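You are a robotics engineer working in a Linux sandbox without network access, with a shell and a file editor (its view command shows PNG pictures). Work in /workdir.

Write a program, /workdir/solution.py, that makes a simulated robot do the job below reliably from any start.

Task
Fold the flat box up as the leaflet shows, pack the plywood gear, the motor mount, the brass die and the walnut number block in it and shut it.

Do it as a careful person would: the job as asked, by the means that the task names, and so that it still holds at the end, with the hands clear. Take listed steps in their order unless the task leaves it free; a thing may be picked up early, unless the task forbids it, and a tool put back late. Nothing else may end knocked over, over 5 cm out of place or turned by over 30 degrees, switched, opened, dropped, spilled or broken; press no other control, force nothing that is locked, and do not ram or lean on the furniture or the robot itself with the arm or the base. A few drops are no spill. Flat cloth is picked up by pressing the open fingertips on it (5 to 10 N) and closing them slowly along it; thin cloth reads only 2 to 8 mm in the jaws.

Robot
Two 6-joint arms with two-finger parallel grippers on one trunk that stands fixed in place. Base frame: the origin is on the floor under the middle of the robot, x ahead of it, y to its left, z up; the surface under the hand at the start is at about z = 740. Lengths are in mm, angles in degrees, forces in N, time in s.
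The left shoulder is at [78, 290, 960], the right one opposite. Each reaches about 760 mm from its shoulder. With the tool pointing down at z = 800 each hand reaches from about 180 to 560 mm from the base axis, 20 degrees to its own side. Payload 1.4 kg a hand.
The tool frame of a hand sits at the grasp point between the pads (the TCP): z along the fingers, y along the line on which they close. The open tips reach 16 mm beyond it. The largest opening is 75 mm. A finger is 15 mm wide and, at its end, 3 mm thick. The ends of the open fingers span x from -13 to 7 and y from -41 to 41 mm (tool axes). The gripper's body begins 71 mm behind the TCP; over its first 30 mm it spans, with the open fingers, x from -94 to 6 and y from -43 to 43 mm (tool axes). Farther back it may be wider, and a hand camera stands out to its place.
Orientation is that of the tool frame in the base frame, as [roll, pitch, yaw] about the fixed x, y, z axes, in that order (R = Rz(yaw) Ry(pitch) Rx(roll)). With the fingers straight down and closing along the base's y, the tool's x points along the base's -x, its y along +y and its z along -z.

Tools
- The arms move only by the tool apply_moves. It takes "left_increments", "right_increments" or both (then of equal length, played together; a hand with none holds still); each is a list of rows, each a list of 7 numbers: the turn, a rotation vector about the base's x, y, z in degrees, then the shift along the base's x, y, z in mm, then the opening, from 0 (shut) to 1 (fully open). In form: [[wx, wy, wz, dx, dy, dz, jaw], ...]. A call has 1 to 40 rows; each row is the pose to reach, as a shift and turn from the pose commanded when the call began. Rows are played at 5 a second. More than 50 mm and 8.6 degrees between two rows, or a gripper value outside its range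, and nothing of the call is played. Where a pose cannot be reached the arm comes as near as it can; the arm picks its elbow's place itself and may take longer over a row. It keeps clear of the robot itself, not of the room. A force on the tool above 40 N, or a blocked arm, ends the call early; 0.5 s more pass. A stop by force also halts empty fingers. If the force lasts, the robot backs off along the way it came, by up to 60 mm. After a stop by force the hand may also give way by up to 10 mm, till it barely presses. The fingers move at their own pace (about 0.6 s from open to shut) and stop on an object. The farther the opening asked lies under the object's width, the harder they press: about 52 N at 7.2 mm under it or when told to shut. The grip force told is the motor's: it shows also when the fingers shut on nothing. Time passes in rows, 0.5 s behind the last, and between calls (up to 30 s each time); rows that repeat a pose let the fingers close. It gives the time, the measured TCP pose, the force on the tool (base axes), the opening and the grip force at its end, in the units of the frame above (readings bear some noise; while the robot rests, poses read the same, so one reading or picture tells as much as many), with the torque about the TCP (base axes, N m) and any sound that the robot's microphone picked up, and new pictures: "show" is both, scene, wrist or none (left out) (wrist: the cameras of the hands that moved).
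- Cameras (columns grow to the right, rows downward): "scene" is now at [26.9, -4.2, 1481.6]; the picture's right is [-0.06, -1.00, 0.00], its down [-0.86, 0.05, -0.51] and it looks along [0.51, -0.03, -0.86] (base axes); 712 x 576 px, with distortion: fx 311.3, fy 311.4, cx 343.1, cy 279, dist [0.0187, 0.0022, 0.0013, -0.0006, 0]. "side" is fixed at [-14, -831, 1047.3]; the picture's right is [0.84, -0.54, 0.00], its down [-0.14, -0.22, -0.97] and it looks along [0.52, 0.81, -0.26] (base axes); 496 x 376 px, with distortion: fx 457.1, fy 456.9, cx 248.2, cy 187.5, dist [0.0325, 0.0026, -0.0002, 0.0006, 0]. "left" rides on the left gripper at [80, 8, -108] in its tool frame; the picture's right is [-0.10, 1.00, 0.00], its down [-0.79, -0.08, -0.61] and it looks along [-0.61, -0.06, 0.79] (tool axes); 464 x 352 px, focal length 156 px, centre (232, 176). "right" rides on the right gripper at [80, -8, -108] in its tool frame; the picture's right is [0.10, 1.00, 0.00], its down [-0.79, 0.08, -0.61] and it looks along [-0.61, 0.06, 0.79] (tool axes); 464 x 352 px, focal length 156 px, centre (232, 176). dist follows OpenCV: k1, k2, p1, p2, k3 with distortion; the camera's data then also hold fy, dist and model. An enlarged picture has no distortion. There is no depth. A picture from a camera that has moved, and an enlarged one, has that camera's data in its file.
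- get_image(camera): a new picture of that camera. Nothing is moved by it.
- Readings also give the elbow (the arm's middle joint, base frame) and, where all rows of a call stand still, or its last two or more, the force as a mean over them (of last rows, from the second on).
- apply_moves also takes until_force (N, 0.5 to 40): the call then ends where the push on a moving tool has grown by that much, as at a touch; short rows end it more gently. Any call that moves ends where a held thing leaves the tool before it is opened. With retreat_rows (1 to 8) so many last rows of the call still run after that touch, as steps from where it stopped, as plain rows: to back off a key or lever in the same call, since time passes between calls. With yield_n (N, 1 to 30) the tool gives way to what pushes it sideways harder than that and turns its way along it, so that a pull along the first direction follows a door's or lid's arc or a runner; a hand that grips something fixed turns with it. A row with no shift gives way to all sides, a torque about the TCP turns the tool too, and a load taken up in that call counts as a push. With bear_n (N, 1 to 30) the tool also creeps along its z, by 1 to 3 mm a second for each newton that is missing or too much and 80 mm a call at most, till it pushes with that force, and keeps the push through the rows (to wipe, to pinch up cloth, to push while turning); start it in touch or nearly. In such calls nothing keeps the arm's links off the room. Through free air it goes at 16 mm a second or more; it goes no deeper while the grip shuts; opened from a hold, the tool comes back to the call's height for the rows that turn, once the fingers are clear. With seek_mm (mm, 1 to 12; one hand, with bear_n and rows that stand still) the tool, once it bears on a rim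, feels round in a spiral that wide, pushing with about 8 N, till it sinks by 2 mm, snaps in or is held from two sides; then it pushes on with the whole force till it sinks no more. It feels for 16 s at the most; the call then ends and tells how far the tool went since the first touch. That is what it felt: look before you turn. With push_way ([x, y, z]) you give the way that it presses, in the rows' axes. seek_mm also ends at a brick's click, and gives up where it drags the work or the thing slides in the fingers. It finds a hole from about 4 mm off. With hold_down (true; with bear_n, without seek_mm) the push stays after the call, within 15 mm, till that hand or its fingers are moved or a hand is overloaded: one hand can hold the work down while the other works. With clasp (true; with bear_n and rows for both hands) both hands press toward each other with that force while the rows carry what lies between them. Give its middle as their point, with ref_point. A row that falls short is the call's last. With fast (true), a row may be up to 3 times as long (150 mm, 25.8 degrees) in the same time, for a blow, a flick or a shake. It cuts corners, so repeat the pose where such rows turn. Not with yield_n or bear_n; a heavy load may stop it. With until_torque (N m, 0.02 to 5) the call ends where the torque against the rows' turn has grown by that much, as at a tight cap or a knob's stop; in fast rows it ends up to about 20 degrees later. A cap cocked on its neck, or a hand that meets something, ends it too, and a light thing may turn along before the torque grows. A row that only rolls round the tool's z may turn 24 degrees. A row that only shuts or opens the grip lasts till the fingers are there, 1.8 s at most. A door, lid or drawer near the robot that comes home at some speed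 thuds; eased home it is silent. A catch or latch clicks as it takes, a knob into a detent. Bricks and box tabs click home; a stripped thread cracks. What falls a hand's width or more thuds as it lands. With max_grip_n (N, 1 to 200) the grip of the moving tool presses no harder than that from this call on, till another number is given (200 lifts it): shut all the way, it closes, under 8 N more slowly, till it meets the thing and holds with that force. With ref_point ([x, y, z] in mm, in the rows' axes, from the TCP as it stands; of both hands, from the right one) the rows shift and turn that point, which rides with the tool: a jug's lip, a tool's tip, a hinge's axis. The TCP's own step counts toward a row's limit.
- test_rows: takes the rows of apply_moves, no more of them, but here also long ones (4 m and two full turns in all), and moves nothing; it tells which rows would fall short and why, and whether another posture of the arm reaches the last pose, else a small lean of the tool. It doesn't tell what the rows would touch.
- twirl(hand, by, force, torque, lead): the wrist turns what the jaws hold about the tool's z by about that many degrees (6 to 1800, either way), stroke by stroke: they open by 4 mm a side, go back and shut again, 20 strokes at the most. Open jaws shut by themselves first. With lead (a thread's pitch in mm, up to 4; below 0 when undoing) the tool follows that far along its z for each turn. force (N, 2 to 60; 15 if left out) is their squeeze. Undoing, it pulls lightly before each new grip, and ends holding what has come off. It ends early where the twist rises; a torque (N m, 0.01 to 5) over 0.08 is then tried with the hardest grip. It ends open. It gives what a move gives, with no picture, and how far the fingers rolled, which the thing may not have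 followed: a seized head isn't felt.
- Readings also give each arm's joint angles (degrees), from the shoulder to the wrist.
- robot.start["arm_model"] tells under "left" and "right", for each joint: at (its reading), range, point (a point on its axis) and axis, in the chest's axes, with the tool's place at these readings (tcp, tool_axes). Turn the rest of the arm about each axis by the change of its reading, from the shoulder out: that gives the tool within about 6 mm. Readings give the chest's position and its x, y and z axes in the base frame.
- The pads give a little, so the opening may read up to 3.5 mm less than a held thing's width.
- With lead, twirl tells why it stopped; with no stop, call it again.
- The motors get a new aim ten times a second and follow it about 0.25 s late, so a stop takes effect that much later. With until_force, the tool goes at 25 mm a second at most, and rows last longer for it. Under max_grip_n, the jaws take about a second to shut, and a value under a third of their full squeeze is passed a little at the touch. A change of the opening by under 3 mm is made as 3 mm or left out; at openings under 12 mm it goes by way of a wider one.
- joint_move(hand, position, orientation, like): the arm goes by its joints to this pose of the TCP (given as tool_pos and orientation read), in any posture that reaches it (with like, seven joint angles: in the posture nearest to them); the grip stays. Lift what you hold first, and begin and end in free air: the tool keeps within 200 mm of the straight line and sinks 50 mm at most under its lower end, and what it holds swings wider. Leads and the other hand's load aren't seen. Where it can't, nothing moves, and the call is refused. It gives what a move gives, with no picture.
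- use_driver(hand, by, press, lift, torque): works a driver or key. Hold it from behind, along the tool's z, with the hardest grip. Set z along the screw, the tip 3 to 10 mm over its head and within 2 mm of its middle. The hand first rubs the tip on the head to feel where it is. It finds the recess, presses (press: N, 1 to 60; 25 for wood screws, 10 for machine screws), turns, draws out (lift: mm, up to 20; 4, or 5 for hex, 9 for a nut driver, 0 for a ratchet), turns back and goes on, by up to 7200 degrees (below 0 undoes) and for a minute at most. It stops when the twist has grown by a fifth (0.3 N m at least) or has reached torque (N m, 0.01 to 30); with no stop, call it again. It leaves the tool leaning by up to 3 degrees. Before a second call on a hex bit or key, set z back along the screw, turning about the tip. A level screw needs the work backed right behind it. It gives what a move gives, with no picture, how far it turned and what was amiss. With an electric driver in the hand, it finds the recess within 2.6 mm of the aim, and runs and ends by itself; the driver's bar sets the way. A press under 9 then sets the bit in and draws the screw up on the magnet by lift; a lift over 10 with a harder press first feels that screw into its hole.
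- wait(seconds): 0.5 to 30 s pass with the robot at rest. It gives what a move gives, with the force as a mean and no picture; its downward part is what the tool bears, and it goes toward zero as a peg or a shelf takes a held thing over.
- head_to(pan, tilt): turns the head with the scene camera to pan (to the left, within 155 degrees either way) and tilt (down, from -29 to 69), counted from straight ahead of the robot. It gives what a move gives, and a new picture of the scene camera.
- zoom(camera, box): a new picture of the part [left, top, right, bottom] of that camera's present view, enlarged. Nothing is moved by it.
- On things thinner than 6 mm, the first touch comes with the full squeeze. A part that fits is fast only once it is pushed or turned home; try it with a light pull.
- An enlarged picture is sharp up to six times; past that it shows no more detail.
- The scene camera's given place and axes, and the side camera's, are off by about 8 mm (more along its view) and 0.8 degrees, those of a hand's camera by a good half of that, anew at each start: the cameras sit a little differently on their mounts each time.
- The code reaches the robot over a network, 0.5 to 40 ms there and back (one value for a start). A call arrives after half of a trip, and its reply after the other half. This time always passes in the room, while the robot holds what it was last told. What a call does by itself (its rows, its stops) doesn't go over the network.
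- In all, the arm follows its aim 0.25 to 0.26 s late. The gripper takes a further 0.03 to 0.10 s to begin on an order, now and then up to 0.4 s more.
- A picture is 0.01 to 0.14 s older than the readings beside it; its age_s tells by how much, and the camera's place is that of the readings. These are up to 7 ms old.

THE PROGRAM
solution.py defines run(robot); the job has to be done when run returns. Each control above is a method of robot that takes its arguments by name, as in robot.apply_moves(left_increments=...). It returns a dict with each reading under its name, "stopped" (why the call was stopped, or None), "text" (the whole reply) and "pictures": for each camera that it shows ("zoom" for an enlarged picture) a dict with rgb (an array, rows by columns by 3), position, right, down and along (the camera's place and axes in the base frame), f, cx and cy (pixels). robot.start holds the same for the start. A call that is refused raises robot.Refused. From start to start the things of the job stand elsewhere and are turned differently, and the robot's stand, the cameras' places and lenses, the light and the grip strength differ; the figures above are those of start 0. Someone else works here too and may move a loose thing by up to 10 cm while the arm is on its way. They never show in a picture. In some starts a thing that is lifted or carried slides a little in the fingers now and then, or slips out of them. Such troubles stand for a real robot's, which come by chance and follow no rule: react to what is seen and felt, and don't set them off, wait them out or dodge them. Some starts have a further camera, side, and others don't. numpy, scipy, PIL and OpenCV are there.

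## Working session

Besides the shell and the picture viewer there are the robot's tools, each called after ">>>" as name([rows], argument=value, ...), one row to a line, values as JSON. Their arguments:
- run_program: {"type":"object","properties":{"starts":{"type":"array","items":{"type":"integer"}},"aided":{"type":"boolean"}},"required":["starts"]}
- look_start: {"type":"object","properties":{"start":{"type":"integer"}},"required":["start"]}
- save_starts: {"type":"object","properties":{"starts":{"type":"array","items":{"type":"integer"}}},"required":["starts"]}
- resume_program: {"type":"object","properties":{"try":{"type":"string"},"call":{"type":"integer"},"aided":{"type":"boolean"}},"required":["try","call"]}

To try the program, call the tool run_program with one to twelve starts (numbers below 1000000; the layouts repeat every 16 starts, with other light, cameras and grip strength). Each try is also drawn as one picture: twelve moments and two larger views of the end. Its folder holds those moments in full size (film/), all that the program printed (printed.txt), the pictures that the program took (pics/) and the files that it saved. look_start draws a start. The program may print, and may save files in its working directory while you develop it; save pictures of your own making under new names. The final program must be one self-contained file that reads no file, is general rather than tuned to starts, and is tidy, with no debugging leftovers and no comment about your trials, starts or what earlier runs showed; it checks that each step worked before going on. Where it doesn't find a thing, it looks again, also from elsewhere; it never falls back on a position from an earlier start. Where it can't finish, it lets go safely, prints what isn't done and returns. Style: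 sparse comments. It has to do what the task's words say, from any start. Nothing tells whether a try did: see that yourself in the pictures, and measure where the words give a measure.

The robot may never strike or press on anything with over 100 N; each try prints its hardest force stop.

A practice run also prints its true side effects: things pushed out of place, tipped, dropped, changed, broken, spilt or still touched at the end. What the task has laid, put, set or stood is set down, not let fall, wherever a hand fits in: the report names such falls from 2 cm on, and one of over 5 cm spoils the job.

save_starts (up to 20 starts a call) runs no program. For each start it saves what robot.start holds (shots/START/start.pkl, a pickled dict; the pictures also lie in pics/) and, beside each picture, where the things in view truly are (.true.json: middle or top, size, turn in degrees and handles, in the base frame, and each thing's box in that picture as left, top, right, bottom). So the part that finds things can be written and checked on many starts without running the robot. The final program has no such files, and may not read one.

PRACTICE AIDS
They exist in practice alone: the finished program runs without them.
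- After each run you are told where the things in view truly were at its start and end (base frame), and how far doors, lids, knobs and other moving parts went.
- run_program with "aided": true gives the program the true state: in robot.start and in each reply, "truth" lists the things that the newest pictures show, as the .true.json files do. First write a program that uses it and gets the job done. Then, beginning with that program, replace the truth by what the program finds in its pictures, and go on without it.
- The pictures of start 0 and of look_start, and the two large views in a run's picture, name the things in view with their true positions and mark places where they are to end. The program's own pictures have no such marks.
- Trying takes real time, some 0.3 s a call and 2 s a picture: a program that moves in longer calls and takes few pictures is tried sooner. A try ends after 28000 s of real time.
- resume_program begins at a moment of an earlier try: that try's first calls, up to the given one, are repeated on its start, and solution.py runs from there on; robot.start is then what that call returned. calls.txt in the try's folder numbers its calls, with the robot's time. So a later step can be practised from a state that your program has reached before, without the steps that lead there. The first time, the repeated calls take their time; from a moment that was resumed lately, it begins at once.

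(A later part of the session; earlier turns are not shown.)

View /tmp/a.png

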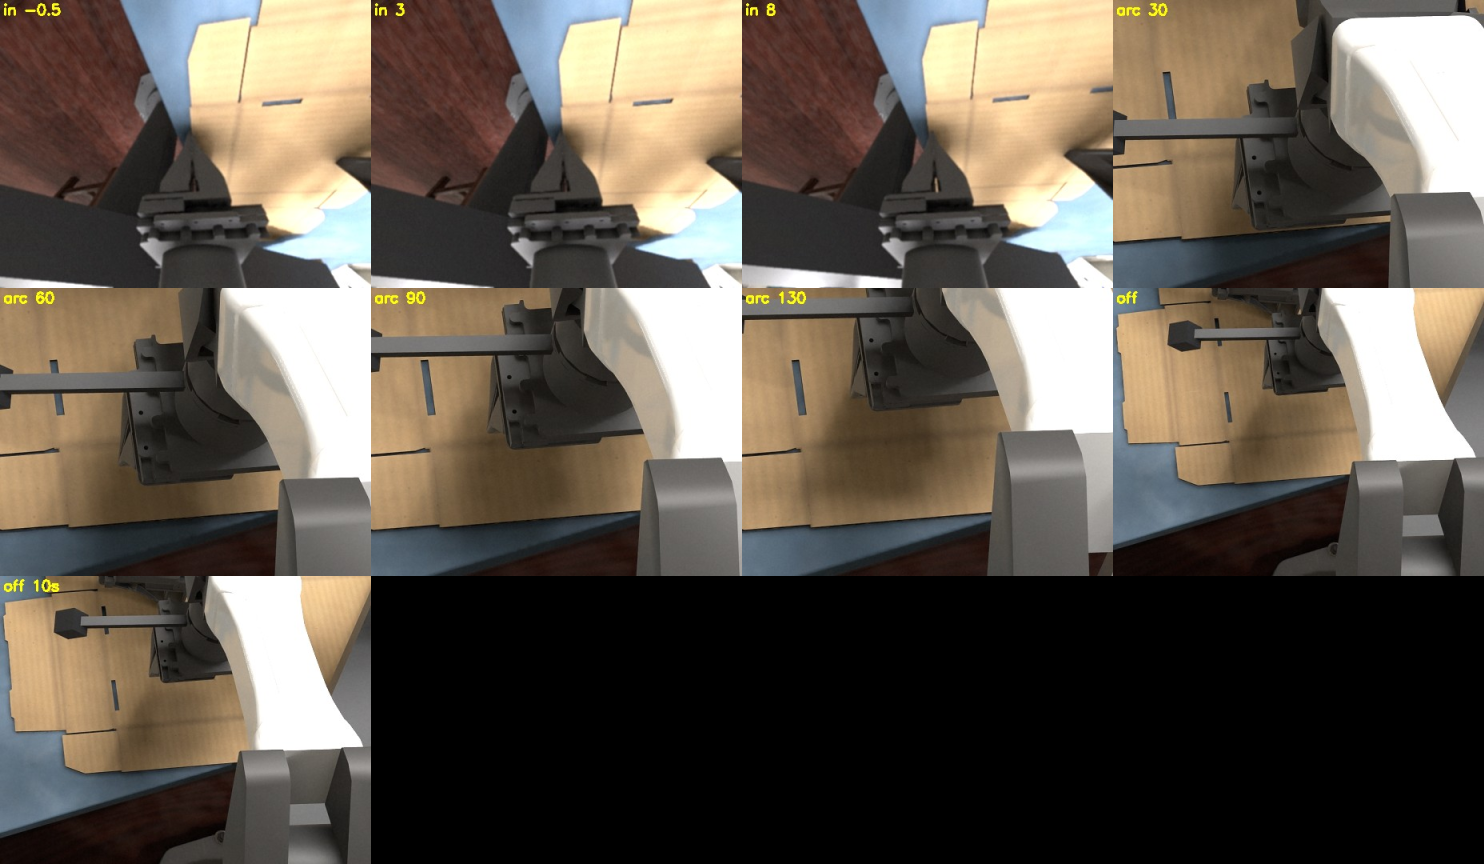

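```bash
cd /workdir/dev; ls -la; cat modules.txt; cat kin.py model.py
```

```text
total 116
drwxr-xr-x 2 agent agent 4096 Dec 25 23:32 .
drwxr-xr-x 7 agent agent 4096 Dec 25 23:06 ..
-rw-r--r-- 1 agent agent 5133 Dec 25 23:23 belief.py
-rw-r--r-- 1 agent agent  695 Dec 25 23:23 build.py
-rw-r--r-- 1 agent agent 1360 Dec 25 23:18 cal1.py
-rw-r--r-- 1 agent agent 1545 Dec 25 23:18 cal2.py
-rw-r--r-- 1 agent agent 1233 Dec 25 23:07 e1.py
-rw-r--r-- 1 agent agent 1332 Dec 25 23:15 e2.py
-rw-r--r-- 1 agent agent 1824 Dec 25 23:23 e3.py
-rw-r--r-- 1 agent agent 1010 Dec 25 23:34 e4.py
-rw-r--r-- 1 agent agent 1790 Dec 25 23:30 e5.py
-rw-r--r-- 1 agent agent   81 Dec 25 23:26 ex.py
-rw-r--r-- 1 agent agent 2344 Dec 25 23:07 h0.py
-rw-r--r-- 1 agent agent 4418 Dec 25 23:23 hooks.py
-rw-r--r-- 1 agent agent 2880 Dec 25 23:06 kin.py
-rw-r--r-- 1 agent agent  897 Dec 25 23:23 lib.py
-rw-r--r-- 1 agent agent 2791 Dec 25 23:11 model.py
-rw-r--r-- 1 agent agent   37 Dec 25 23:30 modules.txt
-rw-r--r-- 1 agent agent 6591 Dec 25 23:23 motion.py
-rw-r--r-- 1 agent agent 1493 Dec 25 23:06 off.py
-rw-r--r-- 1 agent agent  419 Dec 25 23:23 see.py
-rw-r--r-- 1 agent agent 3688 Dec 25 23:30 shape.py
-rw-r--r-- 1 agent agent  852 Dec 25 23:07 showlog.py
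-rw-r--r-- 1 agent agent 8697 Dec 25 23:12 vision.py
kin model vision belief motion shape
import time
import numpy as np
import cv2
from scipy.spatial.transform import Rotation
from scipy.optimize import least_squares
from scipy import ndimage

SIGN = {'left': -1.0, 'right': 1.0}
Q_LOW = np.array([-148.0, -88.0, 2.0, -88.0, 2.0, -118.0])
Q_HIGH = np.array([173.0, 118.0, 175.0, 88.0, 178.0, 118.0])
UPPER, FORE, FORE_BEND, WRIST = 264.0, 252.24, 13.76, 74.0
TCP_IN_WRIST = np.array([44.0, 0.0, 166.3])
UP = np.array([0.0, 0.0, 1.0])


def vec(*a):
    return np.array(a, float)


def unit(v):
    v = np.asarray(v, float)
    return v / np.linalg.norm(v)


def rx(a):
    c, s = np.cos(np.radians(a)), np.sin(np.radians(a))
    return np.array([[1, 0, 0], [0, c, -s], [0, s, c]])


def ry(a):
    c, s = np.cos(np.radians(a)), np.sin(np.radians(a))
    return np.array([[c, 0, s], [0, 1, 0], [-s, 0, c]])


def rz(a):
    c, s = np.cos(np.radians(a)), np.sin(np.radians(a))
    return np.array([[c, -s, 0], [s, c, 0], [0, 0, 1]])


def rot(v):
    return cv2.Rodrigues(np.radians(np.asarray(v, float)))[0]


def rotvec(R):
    return np.degrees(Rotation.from_matrix(R).as_rotvec())


def pose(R=np.eye(3), p=(0, 0, 0)):
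    T = np.eye(4)
    T[:3, :3] = R
    T[:3, 3] = p
    return T


def inv(T):
    return pose(T[:3, :3].T, -T[:3, :3].T @ T[:3, 3])


def apply(T, p):
    return np.asarray(p, float) @ T[:3, :3].T + T[:3, 3]


def arm_root(side):
    return vec(60.0, -300.0 * SIGN[side], 960.0)


def chain(side, q):
    """Shoulder, elbow, wrist pitch joint, wrist centre and the tool's pose."""
    s = SIGN[side]
    Z = rz(s * q[0])
    shoulder = arm_root(side) + 20 * Z[:, 0]
    elbow = shoulder + UPPER * (Z @ ry(q[1]))[:, 2]
    pitch = elbow + FORE * (Z @ ry(q[1] + q[2] - FORE_BEND))[:, 2]
    A = Z @ ry(q[1] + q[2] + q[3])
    wrist = pitch + WRIST * A[:, 2]
    R = A @ rx(s * (q[4] - 90)) @ rz(s * q[5])
    return shoulder, elbow, pitch, wrist, pose(R, wrist + R @ TCP_IN_WRIST)


def fk(side, q):
    return chain(side, q)[4]


def ik(side, T):
    """Joint angles, and how far the nearest joint is from its end (below 0: out of reach)."""
    s = SIGN[side]
    w = T[:3, 3] - T[:3, :3] @ TCP_IN_WRIST - arm_root(side)
    phi = np.degrees(np.arctan2(w[1], w[0]))
    M = rz(-phi) @ T[:3, :3]
    a = np.arctan2(M[0, 2], M[2, 2]) % (2 * np.pi)
    c = -np.degrees(np.arcsin(np.clip(M[1, 2], -1, 1)))
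    d = np.degrees(np.arctan2(M[1, 0], M[1, 1]))
    r, h = np.hypot(w[0], w[1]) - 20 - WRIST * np.sin(a), w[2] - WRIST * np.cos(a)
    span = np.hypot(r, h)
    bend = np.arccos(np.clip((span ** 2 - UPPER ** 2 - FORE ** 2) / (2 * UPPER * FORE), -1, 1))
    q2 = np.degrees(np.arctan2(r, h) - np.arctan2(FORE * np.sin(bend), UPPER + FORE * np.cos(bend)))
    q3 = np.degrees(bend) + FORE_BEND
    q = vec(s * phi, q2, q3, np.degrees(a) - q2 - q3, 90 + s * c, s * d)
    return q, min((q - Q_LOW).min(), (Q_HIGH - q).min(), UPPER + FORE - span)


TABLE_Z = 740.0
CARD = 2.8
FLOOR_Z = TABLE_Z + CARD / 2


def mirrored(half):
    return half + [(u, -v) for u, v in half[::-1]]


def make_panels():
    """name: (parent, point on the crease, outward direction, outline), on the flat blank."""
    panels = {
        'base': (None, None, None, mirrored([(81.5, 86.5), (-81.5, 86.5)])),
        'front': ('base', (81.5, 0), (1, 0), mirrored([(132.5, 87.7), (88, 87.7), (81.5, 86.5)])),
        'top': ('front', (132.5, 0), (1, 0), mirrored([(139.5, 83.4), (132.5, 83.4)])),
        'inner': ('top', (139.5, 0), (1, 0), mirrored(
            [(187.7, 30), (190.8, 32), (190.8, 63), (187.7, 65), (187.7, 80.5), (139.5, 83.2)])),
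        'back': ('base', (-81.5, 0), (-1, 0), mirrored([(-81.5, 86.3), (-132.7, 86.3)])),
        'lid': ('back', (-132.7, 0), (-1, 0), mirrored([(-132.7, 82.5), (-285.7, 82.5)])),
        'flap': ('lid', (-285.7, 0), (-1, 0), mirrored([(-285.7, 77), (-328, 65.7)])),
    }
    ear = [(78.5, 89.6), (137, 89.6), (137, 125.3), (117, 135.2), (78.5, 135.2)]
    wing = [(-139, 82.4), (-140.5, 90), (-146, 100), (-157, 109.5), (-171, 118.3), (-185.3, 125),
            (-261.7, 125), (-278.5, 82.4)]
    for s, tag in ((1, '+'), (-1, '-')):
        panels['side' + tag] = ('base', (0, 86.5 * s), (0, s), [
            (78.5, 86.5 * s), (78.5, 137 * s), (-78.5, 137 * s), (-78.5, 86.5 * s)])
        for e, name in ((1, 'front_ear'), (-1, 'back_ear')):
            panels[name + tag] = ('side' + tag, (78.5 * e, 0), (e, 0), [(u * e, v * s) for u, v in ear])
        panels['wing' + tag] = ('lid', (0, 82.4 * s), (0, s), [(u, v * s) for u, v in wing])
    return panels


PANELS = make_panels()


def hinge(name, angle):
    _, point, out, _ = PANELS[name]
    p = vec(*point, 0)
    R = rot(np.cross(vec(*out, 0), UP) * angle)
    return pose(R, p - R @ p)


def panel_poses(box, angles):
    poses = {'base': box}
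    for name, (parent, *_) in PANELS.items():
        if parent:
            poses[name] = poses[parent] @ hinge(name, angles[name]) if angles.get(name) else poses[parent]
    return poses


def box_pose(x, y, heading):
    return pose(rz(heading), (x, y, FLOOR_Z))


def outline(name, z=0.0):
    flat = np.array(PANELS[name][3], float)
    return np.c_[flat, np.full(len(flat), z)]


def outline_samples(step=6.0):
    """Points along every panel's rim, with the rim's direction."""
    samples = {}
    for name in PANELS:
        corners, points, along = outline(name), [], []
        for a, b in zip(corners, np.roll(corners, -1, 0)):
            n = int(np.linalg.norm(b - a) / step)
            points += [a + (b - a) * (i + 0.5) / n for i in range(n)]
            along += [unit(b - a)] * n
        samples[name] = np.array(points), np.array(along)
    return samples


RIMS = outline_samples()
```

```bash
cd /workdir/dev; cat vision.py belief.py
```

```text
CARD_TINT, TABLE_TINT = 0.47, -0.31


def log_tint(rgb):
    return np.log((rgb[..., 0] + 3) / (rgb[..., 2] + 3))


def white_point(picture, grey_pixels):
    """The camera's colour cast, from the robot's grey and the peaks of card and table."""
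    rgb = cv2.blur(picture['rgb'].astype(np.float32), (5, 5))
    tint = log_tint(rgb)[rgb.mean(2) > 45]
    grey = np.median(log_tint(rgb[grey_pixels])) - 0.02
    tries = grey + np.linspace(-0.13, 0.13, 27)
    near = lambda value: np.exp(-0.5 * ((tint[::7] - value) / 0.04) ** 2).sum() + 20
    return tries[np.argmax([near(w + CARD_TINT) * near(w + TABLE_TINT) for w in tries])]


class View:
    def __init__(self, picture, white=0.0):
        self.rgb = picture['rgb'].astype(np.float32)
        axes = np.array([picture['right'], picture['down'], picture['along']], float).T
        self.told = pose(Rotation.from_matrix(axes).as_matrix(), picture['position'])
        self.T = self.told
        self.f = vec(picture['f'], picture.get('fy', picture['f']))
        self.c = vec(picture['cx'], picture['cy']) - 0.5
        self.dist = picture.get('dist')
        self.size = self.rgb.shape[1::-1]
        soft = cv2.GaussianBlur(self.rgb, (0, 0), 0.7)
        soft[..., 0] *= np.exp(-white / 2)
        soft[..., 2] *= np.exp(white / 2)
        self.soft = soft
        self.tint = log_tint(soft)
        self.green = np.log((soft[..., 1] + 3) ** 2 / (soft[..., 0] + 3) / (soft[..., 2] + 3)) / 2
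        self.light = soft.mean(2)
        self.warm = soft[..., 0] - soft[..., 2]

    def pixels(self, local):
        xy = local[..., :2] / np.maximum(local[..., 2:], 1.0)
        if self.dist is not None:
            k1, k2, p1, p2 = self.dist[:4]
            x, y = xy[..., 0], xy[..., 1]
            r2 = np.minimum(x * x + y * y, 4.0)
            gain = 1 + k1 * r2 + k2 * r2 * r2
            xy = np.stack([x * gain + 2 * p1 * x * y + p2 * (r2 + 2 * x * x),
                           y * gain + p1 * (r2 + 2 * y * y) + 2 * p2 * x * y], -1)
        return xy * self.f + self.c

    def project(self, points, T=None):
        return self.pixels(apply(inv(self.T if T is None else T), points))

    def inside(self, px, margin=2):
        return ((px >= margin) & (px <= np.array(self.size) - 1 - margin)).all(-1)

    def sample(self, image, px):
        px = np.atleast_3d(px.astype(np.float32)) if px.ndim == 3 else px.astype(np.float32)[None]
        return cv2.remap(image, px[..., 0], px[..., 1], cv2.INTER_LINEAR)

    def fill(self, mask, corners, value, scale=1):
        local, kept = apply(inv(self.T), corners), []
        for a, b in zip(local, np.roll(local, -1, 0)):
            if a[2] > 15:
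                kept.append(a)
            if (a[2] > 15) != (b[2] > 15):
                kept.append(a + (b - a) * (15 - a[2]) / (b[2] - a[2]))
        if len(kept) > 2:
            px = (self.pixels(np.array(kept)) + 0.5) * scale - 0.5
            cv2.fillPoly(mask, [np.int32(np.round(px * 16))], value, shift=4)

    def silhouette(self, poses, scale=3):
        mask = np.zeros((self.size[1] * scale, self.size[0] * scale), np.uint8)
        for name, T in poses.items():
            for z in (-CARD / 2, 0, CARD / 2):
                self.fill(mask, apply(T, outline(name, z)), 1, scale)
        return mask


def match_rims(view, poses, reach, names=None):
    """Pairs points on the box's outline with the nearest card-to-table edge across it."""
    mask = view.silhouette(poses)
    covered = lambda px: view.sample(mask, (px + 0.5) * 3 - 0.5)[0] > 0
    steps = np.arange(-reach - 3, reach + 3.01, 0.5)
    found = {}
    for name, (points, along) in RIMS.items():
        if names and name not in names:
            continue
        T = inv(view.T) @ poses[name]
        px = view.pixels(apply(T, points))
        tangent = view.pixels(apply(T, points + along)) - px
        normal = tangent[:, ::-1] * (1, -1) / (np.linalg.norm(tangent, axis=1)[:, None] + 1e-9)
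        rise = ((view.pixels(apply(T, points + UP * CARD / 2)) - px) * normal).sum(1)
        gap = (np.abs(rise) + 1.0)[:, None]
        ahead, behind = covered(px + normal * gap), covered(px - normal * gap)
        sign = np.where(ahead, -1.0, 1.0)
        rim = points + UP * CARD / 2 * np.sign(rise * sign)[:, None]
        normal = normal * sign[:, None]
        px = view.pixels(apply(T, rim))
        keep = (ahead != behind) & view.inside(px, 4) & (apply(T, rim)[:, 2] > 40)
        keep &= ~covered(px + normal * 3.5) & covered(px - normal * 3)
        if not keep.any():
            continue
        rim, px, normal = rim[keep], px[keep], normal[keep]
        line = px[:, None] + normal[:, None] * steps[:, None]
        warm, tint = view.sample(view.warm, line), view.sample(view.tint, line)
        drop = warm[:, 4:-8] - warm[:, 8:-4]
        valid = (tint[:, :-12] > CARD_TINT - 0.2) & (tint[:, 12:] < TABLE_TINT + 0.22)
        valid &= view.inside(line[:, :-12], 0) & view.inside(line[:, 12:], 0)
        score = drop * valid / (1 + (steps[6:-6] / reach) ** 2)
        best = score.argmax(1)
        rows = np.flatnonzero(score.max(1) > 4)
        if not len(rows):
            continue
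        window = best[rows, None] + np.arange(1, 12)
        fall = np.maximum(warm[rows[:, None], window - 1] - warm[rows[:, None], window + 1], 0) ** 2
        shift = (fall * steps[window]).sum(1) / (fall.sum(1) + 1e-9)
        found[name] = rim[rows], normal[rows], px[rows] + normal[rows] * shift[:, None]
    return found


def rim_errors(view, T, poses, found):
    back = inv(T)
    errors = [((view.pixels(apply(back @ poses[name], rim)) - seen) * normal).sum(1)
              for name, (rim, normal, seen) in found.items()]
    return np.concatenate(errors) if errors else np.zeros(0)


def robust_step(errors, x, spread, scale, rounds=3):
    """Gauss-Newton with Cauchy weights and a normal prior round zero."""
    weigh = 0.3 / scale ** 2
    for _ in range(rounds):
        e = errors(x)
        J = np.array([(errors(x + d) - e) / d.sum() for d in np.diag(np.full(len(x), 0.01))]).T
        step = np.zeros(len(x))
        for _ in range(4):
            w = weigh / (1 + ((e + J @ step) / scale) ** 2) ** 2
            H = J.T @ (J * w[:, None]) + np.diag(spread ** -2.0)
            step = -np.linalg.solve(H, J.T @ (w * e) + x / spread ** 2)
        x = x + step
    return x, H


def fit_rims(views, state, spread, reaches=(14, 8, 4, 3), names=None):
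    """Fits state(x) -> (panel poses, camera poses) to the pictures. Gives x, its information and the count of good points."""
    x = np.zeros(len(spread))

    def errors(x):
        poses, cameras = state(x)
        return np.concatenate([rim_errors(v, T, poses, f) for v, T, f in zip(views, cameras, found)])

    for reach in reaches:
        poses, cameras = state(x)
        for view, T in zip(views, cameras):
            view.T = T
        found = [match_rims(view, poses, reach, names) for view in views]
        x, H = robust_step(errors, x, np.asarray(spread, float), max(reach / 2.5, 0.8), 2)
    for view, T, f in zip(views, state(x)[1], found):
        view.T, view.found = T, f
    return x, H, int((np.abs(errors(x)) < 1).sum())


def nudge(x):
    return pose(rot(x[3:6]), x[:3])


def find_blank(view):
    """The flat blank's place and heading in a wide view, and how well it fits."""
    cell = 5.0
    xs, ys = np.arange(-350, 1150, cell), np.arange(-950, 950, cell)
    px = view.project(np.stack(np.meshgrid(xs, ys, [TABLE_Z + CARD], indexing='ij'), -1)[:, :, 0])
    tint, green = view.sample(view.tint, px), view.sample(view.green, px)
    card = (np.abs(tint - CARD_TINT - 0.03) < 0.17) & (green > -0.02)
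    votes = (card * 1.0 - (tint < TABLE_TINT + 0.14)) * view.inside(px) - 0.15 * ~card
    best = (-np.inf,)
    for heading in range(-180, 180, 3):
        shape = np.zeros((161, 161), np.uint8)
        for name in PANELS:
            corners = outline(name) @ rz(heading).T / cell + 80
            cv2.fillPoly(shape, [np.int32(corners[:, 1::-1] * 16)], 1, shift=4)
        template = 2.0 * shape - cv2.dilate(shape, np.ones((11, 11), np.uint8))
        score = cv2.matchTemplate(votes.astype(np.float32), template.astype(np.float32), cv2.TM_CCORR)
        i, j = np.unravel_index(score.argmax(), score.shape)
        best = max(best, (score[i, j] / shape.sum(), xs[i + 80], ys[j + 80], heading))
    return vec(*best[1:]), best[0]


def grey_pixels(name, picture):
    if name != 'scene':
        return np.s_[-32:-2, 200:270]
    view = View(picture)
    px = view.project(np.stack(np.meshgrid(np.linspace(-40, 140, 12), np.linspace(-400, 400, 40), [850.0]), -1).reshape(-1, 3))
    px = px[view.inside(px)].astype(int)
    return px[:, 1], px[:, 0]


CREASES = [name for name in PANELS if name != 'base']
OTHER = {'left': 'right', 'right': 'left'}
CAMERA_IN_TOOL = {'left': pose(rz(95.6) @ rx(-37.8), (80, 8, -108)),
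                  'right': pose(rz(84.4) @ rx(-37.8), (80, -8, -108))}
# Joint zeros, camera mount, sag per N m, arm mount, play in the gears.
ARM_SPREAD = np.r_[[2.0] * 6, [3.0] * 3, [0.4] * 3, 0.1, 0.15, 0.6, 1.0, [3.0] * 3, [0.5] * 3, [0.12] * 6]
ARM_MEAN = np.r_[np.zeros(12), 0.08, 0.08, 0.7, 1.0, np.zeros(6), [0.08] * 6]


def joint_loads(side, q):
    """Gravity's torque on each joint, roughly, less that of an ordinary posture."""
    shoulder, elbow, pitch, wrist, T = chain(side, q)
    Z = rz(SIGN[side] * q[0])
    across, bend = Z[:, 1], SIGN[side] * (Z @ ry(q[1] + q[2] + q[3]))[:, 0]
    masses = vec(1.2, 1.0, 0.45, 0.4, 0.65) * 0.00981
    centres = np.array([(shoulder + elbow) / 2, (elbow + pitch) / 2, (pitch + wrist) / 2, wrist,
                        wrist + 56 * T[:3, 2]])

    def torque(point, axis, first):
        arm = masses[first:] @ (centres[first:] - point)
        return arm[0] * axis[1] - arm[1] * axis[0]

    return vec(0, torque(shoulder, across, 0) - 8, torque(elbow, across, 1) - 5, torque(pitch, across, 2),
               torque(wrist, bend, 4), 0)


def true_tool(side, errors, q, lag=np.zeros(6)):
    sag = np.r_[0, errors[12:16], 0] * joint_loads(side, q)
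    q = q + errors[:6] + sag + errors[22:28] * np.tanh(3 * lag)
    root = pose(p=arm_root(side))
    return root @ nudge(errors[16:22]) @ inv(root) @ fk(side, q)


class Belief:
    """One Gaussian over the errors of arms and cameras, the box's place and its creases."""
    parts = {'left': slice(0, 28), 'right': slice(28, 56), 'scene': slice(56, 62), 'box': slice(62, 65),
             'creases': slice(65, 65 + len(CREASES))}

    def __init__(self, box):
        self.x = np.r_[ARM_MEAN, ARM_MEAN, np.zeros(6), box, np.zeros(len(CREASES))]
        self.P = np.diag(np.r_[ARM_SPREAD, ARM_SPREAD, 5, 5, 9, 0.7, 0.7, 0.7, 30, 30, 5,
                               np.full(len(CREASES), 0.02)] ** 2)

    def __getitem__(self, name):
        if name in CREASES:
            return self.x[65 + CREASES.index(name)]
        return self.x[self.parts[name]]

    def box(self):
        return box_pose(*self['box'])

    def angles(self):
        return dict(zip(CREASES, self['creases']))

    def panels(self):
        return panel_poses(self.box(), self.angles())

    def spread(self, name):
        i = 65 + CREASES.index(name)
        return np.sqrt(self.P[i, i])

    def expect(self, name, angle, spread):
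        i = 65 + CREASES.index(name)
        self.x[i] = angle
        self.P[i, :] = self.P[:, i] = 0
        self.P[i, i] = spread ** 2

    def loosen(self, shift, turn):
        self.P[62:65, 62:65] += np.diag(vec(shift, shift, turn) ** 2)

    def camera(self, view, errors):
        if view.name == 'scene':
            return view.told @ nudge(errors)
        return true_tool(view.name, errors, view.q, view.lag) @ CAMERA_IN_TOOL[view.name] @ nudge(errors[6:12])

    def observe(self, view, reaches=(10, 6, 4, 3)):
        """Updates the belief with the box's outline in a picture. Gives the count of points that fit."""
        own = np.arange(len(self.x))[self.parts[view.name]]
        loose = [i for i in range(62, len(self.x)) if self.P[i, i] > 0.05 ** 2]
        n = len(self.x)
        jitter = vec(0.5, 0.5, 0.4, 0.1, 0.1, 0.1) * (0.3 if view.name == 'scene' else 1)
        prior = np.zeros((n + 6, n + 6))
        prior[:n, :n], prior[n:, n:] = np.linalg.inv(self.P), np.diag(jitter ** -2)
        x0 = np.r_[self.x, np.zeros(6)]
        x = x0.copy()
        poses_at = lambda x: panel_poses(box_pose(*x[62:65]), dict(zip(CREASES, x[65:n])))
        for reach in reaches:
            mount = self.camera(view, x[own])
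            view.T, poses = mount @ nudge(x[n:]), poses_at(x)
            found = match_rims(view, poses, reach)
            e = rim_errors(view, view.T, poses, found)
            J = np.zeros((len(e), n + 6))
            for k, d in enumerate(np.eye(6) * 0.01):
                J[:, n + k] = (rim_errors(view, view.T @ nudge(d), poses, found) - e) / 0.01
            for i, d in zip(own, np.eye(len(own)) * 0.01):
                D = inv(mount) @ self.camera(view, x[own] + d)
                J[:, i] = J[:, n:] @ np.r_[D[:3, 3], np.degrees([D[2, 1], D[0, 2], D[1, 0]])] / 0.01
            for i in loose:
                J[:, i] = (rim_errors(view, view.T, poses_at(x + np.eye(n + 6)[i] * 0.01), found) - e) / 0.01
            step = np.zeros(n + 6)
            for scale in np.geomspace(reach, max(reach / 3.5, 0.8), 6):
                w = 0.4 / max(reach / 3.5, 0.8) ** 2 / (1 + ((e + J @ step) / scale) ** 2) ** 2
                H = J.T @ (J * w[:, None]) + prior
                step = -np.linalg.solve(H, J.T @ (w * e) + prior @ (x - x0))
            x += step
        view.T, view.found = self.camera(view, x[own]) @ nudge(x[n:]), found
        view.surprise = (x - x0) @ prior @ (x - x0)
        self.x, self.P = x[:n], np.linalg.inv(H)[:n, :n]
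        return int((np.abs(e + J @ step) < 1).sum())
```

```bash
cd /workdir/dev; cat motion.py shape.py hooks.py build.py ex.py see.py
```

```text
class Trouble(Exception):
    pass


def blend(A, B, t):
    return pose(rot(rotvec(B[:3, :3] @ A[:3, :3].T) * t) @ A[:3, :3], A[:3, 3] * (1 - t) + B[:3, 3] * t)


def strides(A, B, mm, degrees):
    return max(np.linalg.norm(B[:3, 3] - A[:3, 3]) / mm, np.linalg.norm(rotvec(B[:3, :3] @ A[:3, :3].T)) / degrees)


def line(A, B, mm=30.0, degrees=6.0):
    n = max(1, int(np.ceil(strides(A, B, mm, degrees))))
    return [blend(A, B, (i + 1) / n) for i in range(n)]


def shifted(T, d):
    return pose(T[:3, :3], T[:3, 3] + d)


class Arm:
    """Keeps the commanded pose and learns how far each joint trails it through friction."""

    def __init__(self, side, belief, reading):
        self.side, self.belief = side, belief
        self.read(reading)
        self.command = pose(Rotation.from_euler('xyz', reading[side + '_orientation'], degrees=True).as_matrix(),
                            reading[side + '_tool_pos'])
        self.aim, self.way, self.jaw = self.q.copy(), np.zeros(6), 1.0
        self.weights = np.array([np.diag([2.0, 60.0, 4.0])] * 6)
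        self.sums = np.array([W @ (band, slope, 0) for W, band, slope in
                              zip(self.weights, (0.3, 1.3, 1.1, 1.1, 0.8, 0.7), (0, 0.12, 0.2, 0, 0, 0))])

    def read(self, reading):
        self.q = np.delete(np.array(reading[self.side + '_joint angles'], float), 2)
        self.width = reading[self.side + '_gripper_width']

    def lag(self):
        return self.q - ik(self.side, self.command)[0]

    def features(self, q, way):
        return np.c_[-way, -way * joint_loads(self.side, q), np.ones(6)]

    def expected_lag(self, q, way):
        return (self.features(q, way) * np.linalg.solve(self.weights, self.sums[..., None])[..., 0]).sum(1)

    def learn(self, moved):
        for j, (f, lag) in enumerate(zip(self.features(self.q, self.way), self.lag())):
            if moved[j]:
                self.weights[j] += 4 * np.outer(f, f)
                self.sums[j] += 4 * f * lag

    def tool(self):
        return true_tool(self.side, self.belief[self.side], self.q, self.lag())

    def aimed(self):
        return true_tool(self.side, self.belief[self.side], self.aim, -self.way)

    def joints(self, T, way=np.zeros(6)):
        q = ik(self.side, T)[0]
        for _ in range(3):
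            q = ik(self.side, T @ inv(true_tool(self.side, self.belief[self.side], q, -way)) @ fk(self.side, q))[0]
        return q

    def commands(self, path):
        """For each true pose, the joint angles to command so that the arm gets there despite friction."""
        commands, self.run = [], np.zeros(6)
        for T in path:
            change = self.joints(T, self.way) - self.aim
            way = np.where(np.abs(change) > 0.08, np.sign(change), self.way)
            self.run = np.where(way == self.way, self.run, 0) + np.abs(change)
            self.way, self.aim = way, self.joints(T, way)
            q = np.clip(self.aim - self.expected_lag(self.aim, way), Q_LOW + 1.5, Q_HIGH - 1.5)
            q[2] = max(q[2], FORE_BEND + 3)
            commands.append(fk(self.side, q))
        return commands


class Rig:
    """The robot, with poses given and told as they truly are."""

    def __init__(self, robot):
        self.robot = robot
        self.white = {name: white_point(robot.start['pictures'][name], grey_pixels(name, robot.start['pictures'][name]))
                      for name in ('scene', 'left', 'right')}
        self.belief = Belief(np.zeros(3))
        self.arms = {side: Arm(side, self.belief, robot.start) for side in SIGN}
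        self.reply = robot.start

    def view(self, name, picture):
        view = View(picture, self.white[name])
        view.name = name
        if name in SIGN:
            view.q, view.lag = self.arms[name].q, self.arms[name].lag()
        view.T = self.belief.camera(view, self.belief[name])
        return view

    def picture(self, name):
        return self.view(name, self.robot.get_image(camera=name)['pictures'][name])

    def zoomed(self, name, box):
        return self.view(name, self.robot.zoom(camera=name, box=[int(b) for b in box])['pictures']['zoom'])

    def play(self, paths, jaws=None, free=False, **options):
        """Runs true tool poses, five a second. A jaw is one opening or one for each pose."""
        count = max(len(path) for path in paths.values())
        padded = lambda items: list(items) + [items[-1]] * (count - len(items))
        steps = {}
        for side, path in paths.items():
            arm = self.arms[side]
            openings = padded(np.atleast_1d((jaws or {}).get(side, arm.jaw)))
            steps[side] = [(arm.command, arm.jaw)] + list(zip(arm.commands(padded(path)), openings))
        rows = {side: [] for side in paths}
        for i in range(count):
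            n = max(1, int(np.ceil(max(strides(s[i][0], s[i + 1][0], 48, 8.3) for s in steps.values()))))
            for side, s in steps.items():
                rows[side] += [(blend(s[i][0], s[i + 1][0], (k + 1) / n), s[i + 1][1]) for k in range(n)]
        while rows:
            self.send({side: r[:40] for side, r in rows.items()}, options)
            rows = {side: r[40:] for side, r in rows.items() if r[40:]}
        if free:
            for side in paths:
                self.arms[side].learn(self.arms[side].run > 2.5)

    def send(self, rows, options):
        arguments = {}
        for side, items in rows.items():
            arm = self.arms[side]
            R, p = arm.command[:3, :3], arm.command[:3, 3]
            arguments[side + '_increments'] = [np.r_[rotvec(T[:3, :3] @ R.T), T[:3, 3] - p, jaw].tolist() for T, jaw in items]
        self.reply = self.robot.apply_moves(**arguments, **options)
        for side, items in rows.items():
            self.arms[side].command, self.arms[side].jaw = items[-1]
        for arm in self.arms.values():
            arm.read(self.reply)
        if self.reply['stopped'] or 'out of reach' in self.reply['text']:
            raise Trouble('a move was cut short: %s' % self.reply['stopped'])

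    def settle(self, side, T, tolerance=1.0, tries=2):
        arm = self.arms[side]
        for _ in range(tries):
            if strides(arm.tool(), T, tolerance, 2.0) < 1:
                break
            arm.aim = arm.q.copy()
            self.play({side: [T, T]})

    def joint_line(self, side, T, degrees=4.5):
        arm = self.arms[side]
        a, b = arm.aim, arm.joints(T)
        n = int(np.abs((b - a) * (1.2, 1.2, 1, 1, 1, 0.6)).max() / degrees) + 1
        return [true_tool(side, self.belief[side], a + (b - a) * (i + 1) / n) for i in range(n)]


TRUNK = vec(-80, -430, 790), vec(160, 430, 850)
TIP = vec(0, 0, 16)
# Balls (x, y, z, radius) in the tool's frame; a finger's y counts from its pad.
FINGER_BALLS = np.array([
    (3.5, 1, 13.5, 2.5), (-3, 1, 13.5, 2.5), (2, 2, 3, 4), (-13, 2, 1, 4), (1, 3, -12, 5), (-14, 3, -12, 5),
    (-28, 3, -13, 5), (-1, 6, -28, 8), (-22, 6, -28, 8), (-44, 5, -28, 7), (-3, 12, -49, 12), (-28, 12, -49, 12),
    (-52, 10, -47, 11), (-72, 8, -47, 9), (-90, 8, -51, 8)], float)
BODY_BALLS = np.array([(x, y, -76, 16) for x in (-6, -44, -82) for y in (-32, 0, 32)]
                      + [(-44, 0, z, 33) for z in (-105, -135, -165)]
                      + [(x, 0, -121, 10) for x in (5, 25, 45, 65)] + [(88, 0, -118, 23)], float)
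HAND_BALLS = 2 * len(FINGER_BALLS) + len(BODY_BALLS)
RADII = np.r_[FINGER_BALLS[:, 3], FINGER_BALLS[:, 3], BODY_BALLS[:, 3], 35, 35, 40, 45, 40, 38, 38, 38, 52, 40, 40]


def turns(axis, degrees):
    a = np.radians(np.asarray(degrees, float))
    R = np.zeros(a.shape + (3, 3))
    i, j = (axis + 1) % 3, (axis + 2) % 3
    R[..., axis, axis], R[..., i, i], R[..., j, j], R[..., j, i], R[..., i, j] = 1, np.cos(a), np.cos(a), np.sin(a), -np.sin(a)
    return R


def many_ik(side, T):
    """Like ik, for an array of poses."""
    s, R = SIGN[side], T[..., :3, :3]
    w = T[..., :3, 3] - R @ TCP_IN_WRIST - arm_root(side)
    phi = np.degrees(np.arctan2(w[..., 1], w[..., 0]))
    M = turns(2, -phi) @ R
    a = np.arctan2(M[..., 0, 2], M[..., 2, 2]) % (2 * np.pi)
    c = -np.degrees(np.arcsin(np.clip(M[..., 1, 2], -1, 1)))
    d = np.degrees(np.arctan2(M[..., 1, 0], M[..., 1, 1]))
    r, h = np.hypot(w[..., 0], w[..., 1]) - 20 - WRIST * np.sin(a), w[..., 2] - WRIST * np.cos(a)
    span = np.hypot(r, h)
    bend = np.arccos(np.clip((span ** 2 - UPPER ** 2 - FORE ** 2) / (2 * UPPER * FORE), -1, 1))
    q2 = np.degrees(np.arctan2(r, h) - np.arctan2(FORE * np.sin(bend), UPPER + FORE * np.cos(bend)))
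    q3 = np.degrees(bend) + FORE_BEND
    q = np.stack([s * phi, q2, q3, np.degrees(a) - q2 - q3, 90 + s * c, s * d], -1)
    return q, np.minimum(np.minimum(q - Q_LOW, Q_HIGH - q).min(-1), UPPER + FORE - span)


def arm_balls(side, q, opening):
    """Centres of the balls that stand for an arm, for an array of joint angles."""
    s = SIGN[side]
    Z = turns(2, s * q[..., 0])
    shoulder = arm_root(side) + 20 * Z[..., 0]
    elbow = shoulder + UPPER * (Z @ turns(1, q[..., 1]))[..., 2]
    F = Z @ turns(1, q[..., 1] + q[..., 2])
    pitch = elbow + 245 * F[..., 2] - 60 * F[..., 0]
    A = Z @ turns(1, q[..., 1] + q[..., 2] + q[..., 3])
    wrist = pitch + WRIST * A[..., 2]
    R = A @ turns(0, s * (q[..., 4] - 90)) @ turns(2, s * q[..., 5])
    finger = FINGER_BALLS[:, :3] + (0, opening / 2, 0)
    local = np.r_[finger, finger * (1, -1, 1), BODY_BALLS[:, :3]] + TCP_IN_WRIST
    local[-1, 1] = -8 * s
    hand = wrist[..., None, :] + local @ np.swapaxes(R, -1, -2)
    links = [wrist - 48 * A[..., 0], wrist - 70 * A[..., 0], (wrist + pitch) / 2 - 30 * A[..., 0]]
    links += [pitch - k * F[..., 2] for k in (0, 45, 90, 135, 180)]
    links += [elbow - 25 * F[..., 0], 0.7 * elbow + 0.3 * shoulder, 0.4 * elbow + 0.6 * shoulder]
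    return np.concatenate([hand, np.stack(links, -2)], -2)


def block_gap(points, low, high):
    d = np.maximum(low - points, points - high)
    return np.linalg.norm(np.maximum(d, 0), axis=-1) + np.minimum(d.max(-1), 0)


def trunk_gap(balls):
    return (block_gap(balls, *TRUNK) - RADII).min(-1)


def arms_gap(a, b):
    square = (a * a).sum(-1)[..., :, None] + (b * b).sum(-1)[..., None, :] - 2 * a @ np.swapaxes(b, -1, -2)
    return (np.sqrt(np.maximum(square, 0)) - RADII - RADII[:, None]).min((-1, -2))


import pickle, os
from PIL import Image
np.set_printoptions(precision=1, suppress=True, linewidth=200)
_OUT = open('log.txt', 'w')
_T0 = time.time()
SHORT = {'right side': 'side+', 'left side': 'side-', 'right front ear': 'front_ear+', 'left front ear': 'front_ear-',
         'right back ear': 'back_ear+', 'left back ear': 'back_ear-', 'front wall': 'front', 'wall top': 'top',
         'inner wall': 'inner', 'back wall': 'back', 'lid': 'lid', 'lid flap': 'flap', 'right lid wing': 'wing+',
         'left lid wing': 'wing-'}


def log(*a):
    print(*a, file=_OUT, flush=True)


class Spy:
    def __init__(self, robot, calls=0):
        self._r, self.start, self.Refused, self.calls, self.t = robot, robot.start, robot.Refused, calls, 0
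        self.truth = {}
        self.take(robot.start)

    def take(self, r):
        self.t = r.get('t') or self.t
        self.fresh = {t['name']: t for t in r.get('truth', [])}
        self.truth.update(self.fresh)
        for l in r['text'].split('\n'):
            if not l.startswith(('t:', 'left_', 'right_', 'chest', 'head', 'taken')) and 'joints allow' not in l and 'times;' not in l:
                log('   >>', self.calls, l[:300])

    def __getattr__(self, name):
        def call(**k):
            self.calls += 1
            r = getattr(self._r, name)(**k)
            self.take(r)
            return r
        return call

    def state(self):
        b = self.fresh.get('flat box')
        s = f"box {b['centre']} {b['yaw'] - 90} tilt {b['tilt']} " if b else ''
        return s + ' '.join(f"{SHORT[n[9:]]}={t['now']:.0f}" for n, t in self.fresh.items() if n[9:] in SHORT and t['now'])


def save(rig, tag):
    robot, rig.robot = rig.robot, None
    reply, rig.reply = rig.reply, None
    pickle.dump(_state(rig), open(f'state_{robot.calls}.pkl', 'wb'))
    rig.robot, rig.reply = robot, reply
    log(f'== {tag}: call {robot.calls} t {robot.t} wall {time.time() - _T0:.0f}')


def _state(o):
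    if type(o).__name__ in globals() and hasattr(o, '__dict__') and type(o).__module__ == Spy.__module__:
        return ('obj', type(o).__name__, id(o), {k: _state(v) for k, v in o.__dict__.items()})
    if isinstance(o, dict):
        return {k: _state(v) for k, v in o.items()}
    return o


def _unstate(o, seen):
    if isinstance(o, tuple) and len(o) == 4 and isinstance(o[0], str) and o[0] == 'obj':
        if o[2] not in seen:
            seen[o[2]] = object.__new__(globals()[o[1]])
            seen[o[2]].__dict__.update({k: _unstate(v, seen) for k, v in o[3].items()})
        return seen[o[2]]
    if isinstance(o, dict):
        return {k: _unstate(v, seen) for k, v in o.items()}
    return o


def restore(robot):
    import base64, zlib
    rig = _unstate(pickle.loads(zlib.decompress(base64.b64decode(SAVED))), {})
    rig.robot, rig.reply = Spy(robot, SAVED_CALL), robot.start
    return rig


_SHOTS = [0]


def snap(rig, tag, point=(0, 0, 30), half=170, cams=('side', 'scene')):
    """Development close-ups of a point given in the box's frame."""
    X = apply(rig.belief.box(), point)
    for cam in cams:
        if cam in SIGN:
            p = rig.robot.get_image(camera=cam)['pictures'][cam]
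        else:
            if cam not in rig.robot.start['pictures']:
                rig.robot.start['pictures'][cam] = rig.robot.get_image(camera=cam)['pictures'][cam]
            v = View(rig.robot.start['pictures'][cam])
            c = v.project(X); h = half * v.f[0] / apply(inv(v.T), X)[2]; k = v.size[1] / v.size[0]
            box = [max(0, c[0] - h), max(0, c[1] - h * k), min(v.size[0], c[0] + h), min(v.size[1], c[1] + h * k)]
            p = rig.robot.zoom(camera=cam, box=[int(b) for b in box])['pictures']['zoom']
        im = cv2.resize(p['rgb'], (464, 360), interpolation=cv2.INTER_AREA)
        im = np.clip(im * (125.0 / im.mean()), 0, 255).astype(np.uint8)
        cv2.putText(im, tag, (4, 18), 0, 0.6, (255, 255, 0), 2)
        _SHOTS[0] += 1
        Image.fromarray(im).save(f'snap_{_SHOTS[0]:03d}.jpg', quality=90)
        log(f'   [{_SHOTS[0]}] {tag} {cam}:', rig.robot.state())


def where(rig, side, tag=''):
    arm = rig.arms[side]; B = inv(rig.belief.box())
    T, A = B @ arm.tool(), B @ arm.aimed()
    log(f'   {tag} {side} tip {apply(T, (0, 0, 16))} aim {apply(A, (0, 0, 16))} rot {rotvec(T[:3, :3] @ A[:3, :3].T)} lag {arm.lag()} '
        f'F {B[:3, :3] @ rig.reply[side + "_contact_force"]} w {arm.width}')
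import sys,glob,base64,zlib,os
# usage: build.py main.py [run call]
os.chdir('/workdir/dev')
mods=open('modules.txt').read().split()
src=''.join(open(m+'.py').read() for m in mods)+open('hooks.py').read()
if len(sys.argv)>2:
    d=glob.glob(f'/workdir/runs/{int(sys.argv[2]):03d}_*')[0]
    src+=f"\nSAVED_CALL={int(sys.argv[3])}\nSAVED={base64.b64encode(zlib.compress(open(f'{d}/state_{sys.argv[3]}.pkl','rb').read()))!r}\n"
src+='\n\n'+open(sys.argv[1]).read()
src+='''
_run=run
def run(robot):
    try: _run(robot)
    except Exception:
        import traceback; log(traceback.format_exc()[-1500:]); print('exception')
'''
compile(src,'s','exec'); open('/workdir/solution.py','w').write(src)
DOWN=ry(180)
def tip_pose(R,p): return pose(R,np.asarray(p,float)-R@vec(0,0,16))
import sys,glob
from off import *
# usage: see.py run [first last cols]
d=sorted(glob.glob('/workdir/runs/*'))[-1] if sys.argv[1]=='last' else glob.glob(f'/workdir/runs/{int(sys.argv[1]):03d}_*')[0]
f=sorted(glob.glob(d+'/snap_*.jpg'))
if len(sys.argv)>3: f=f[int(sys.argv[2])-1:int(sys.argv[3])]
else: print(d); print(open(d+'/log.txt').read())
if f: montage(f[:16],min(4,len(f)),'/tmp/a.png',1 if len(f)<=8 else 0.8)
```

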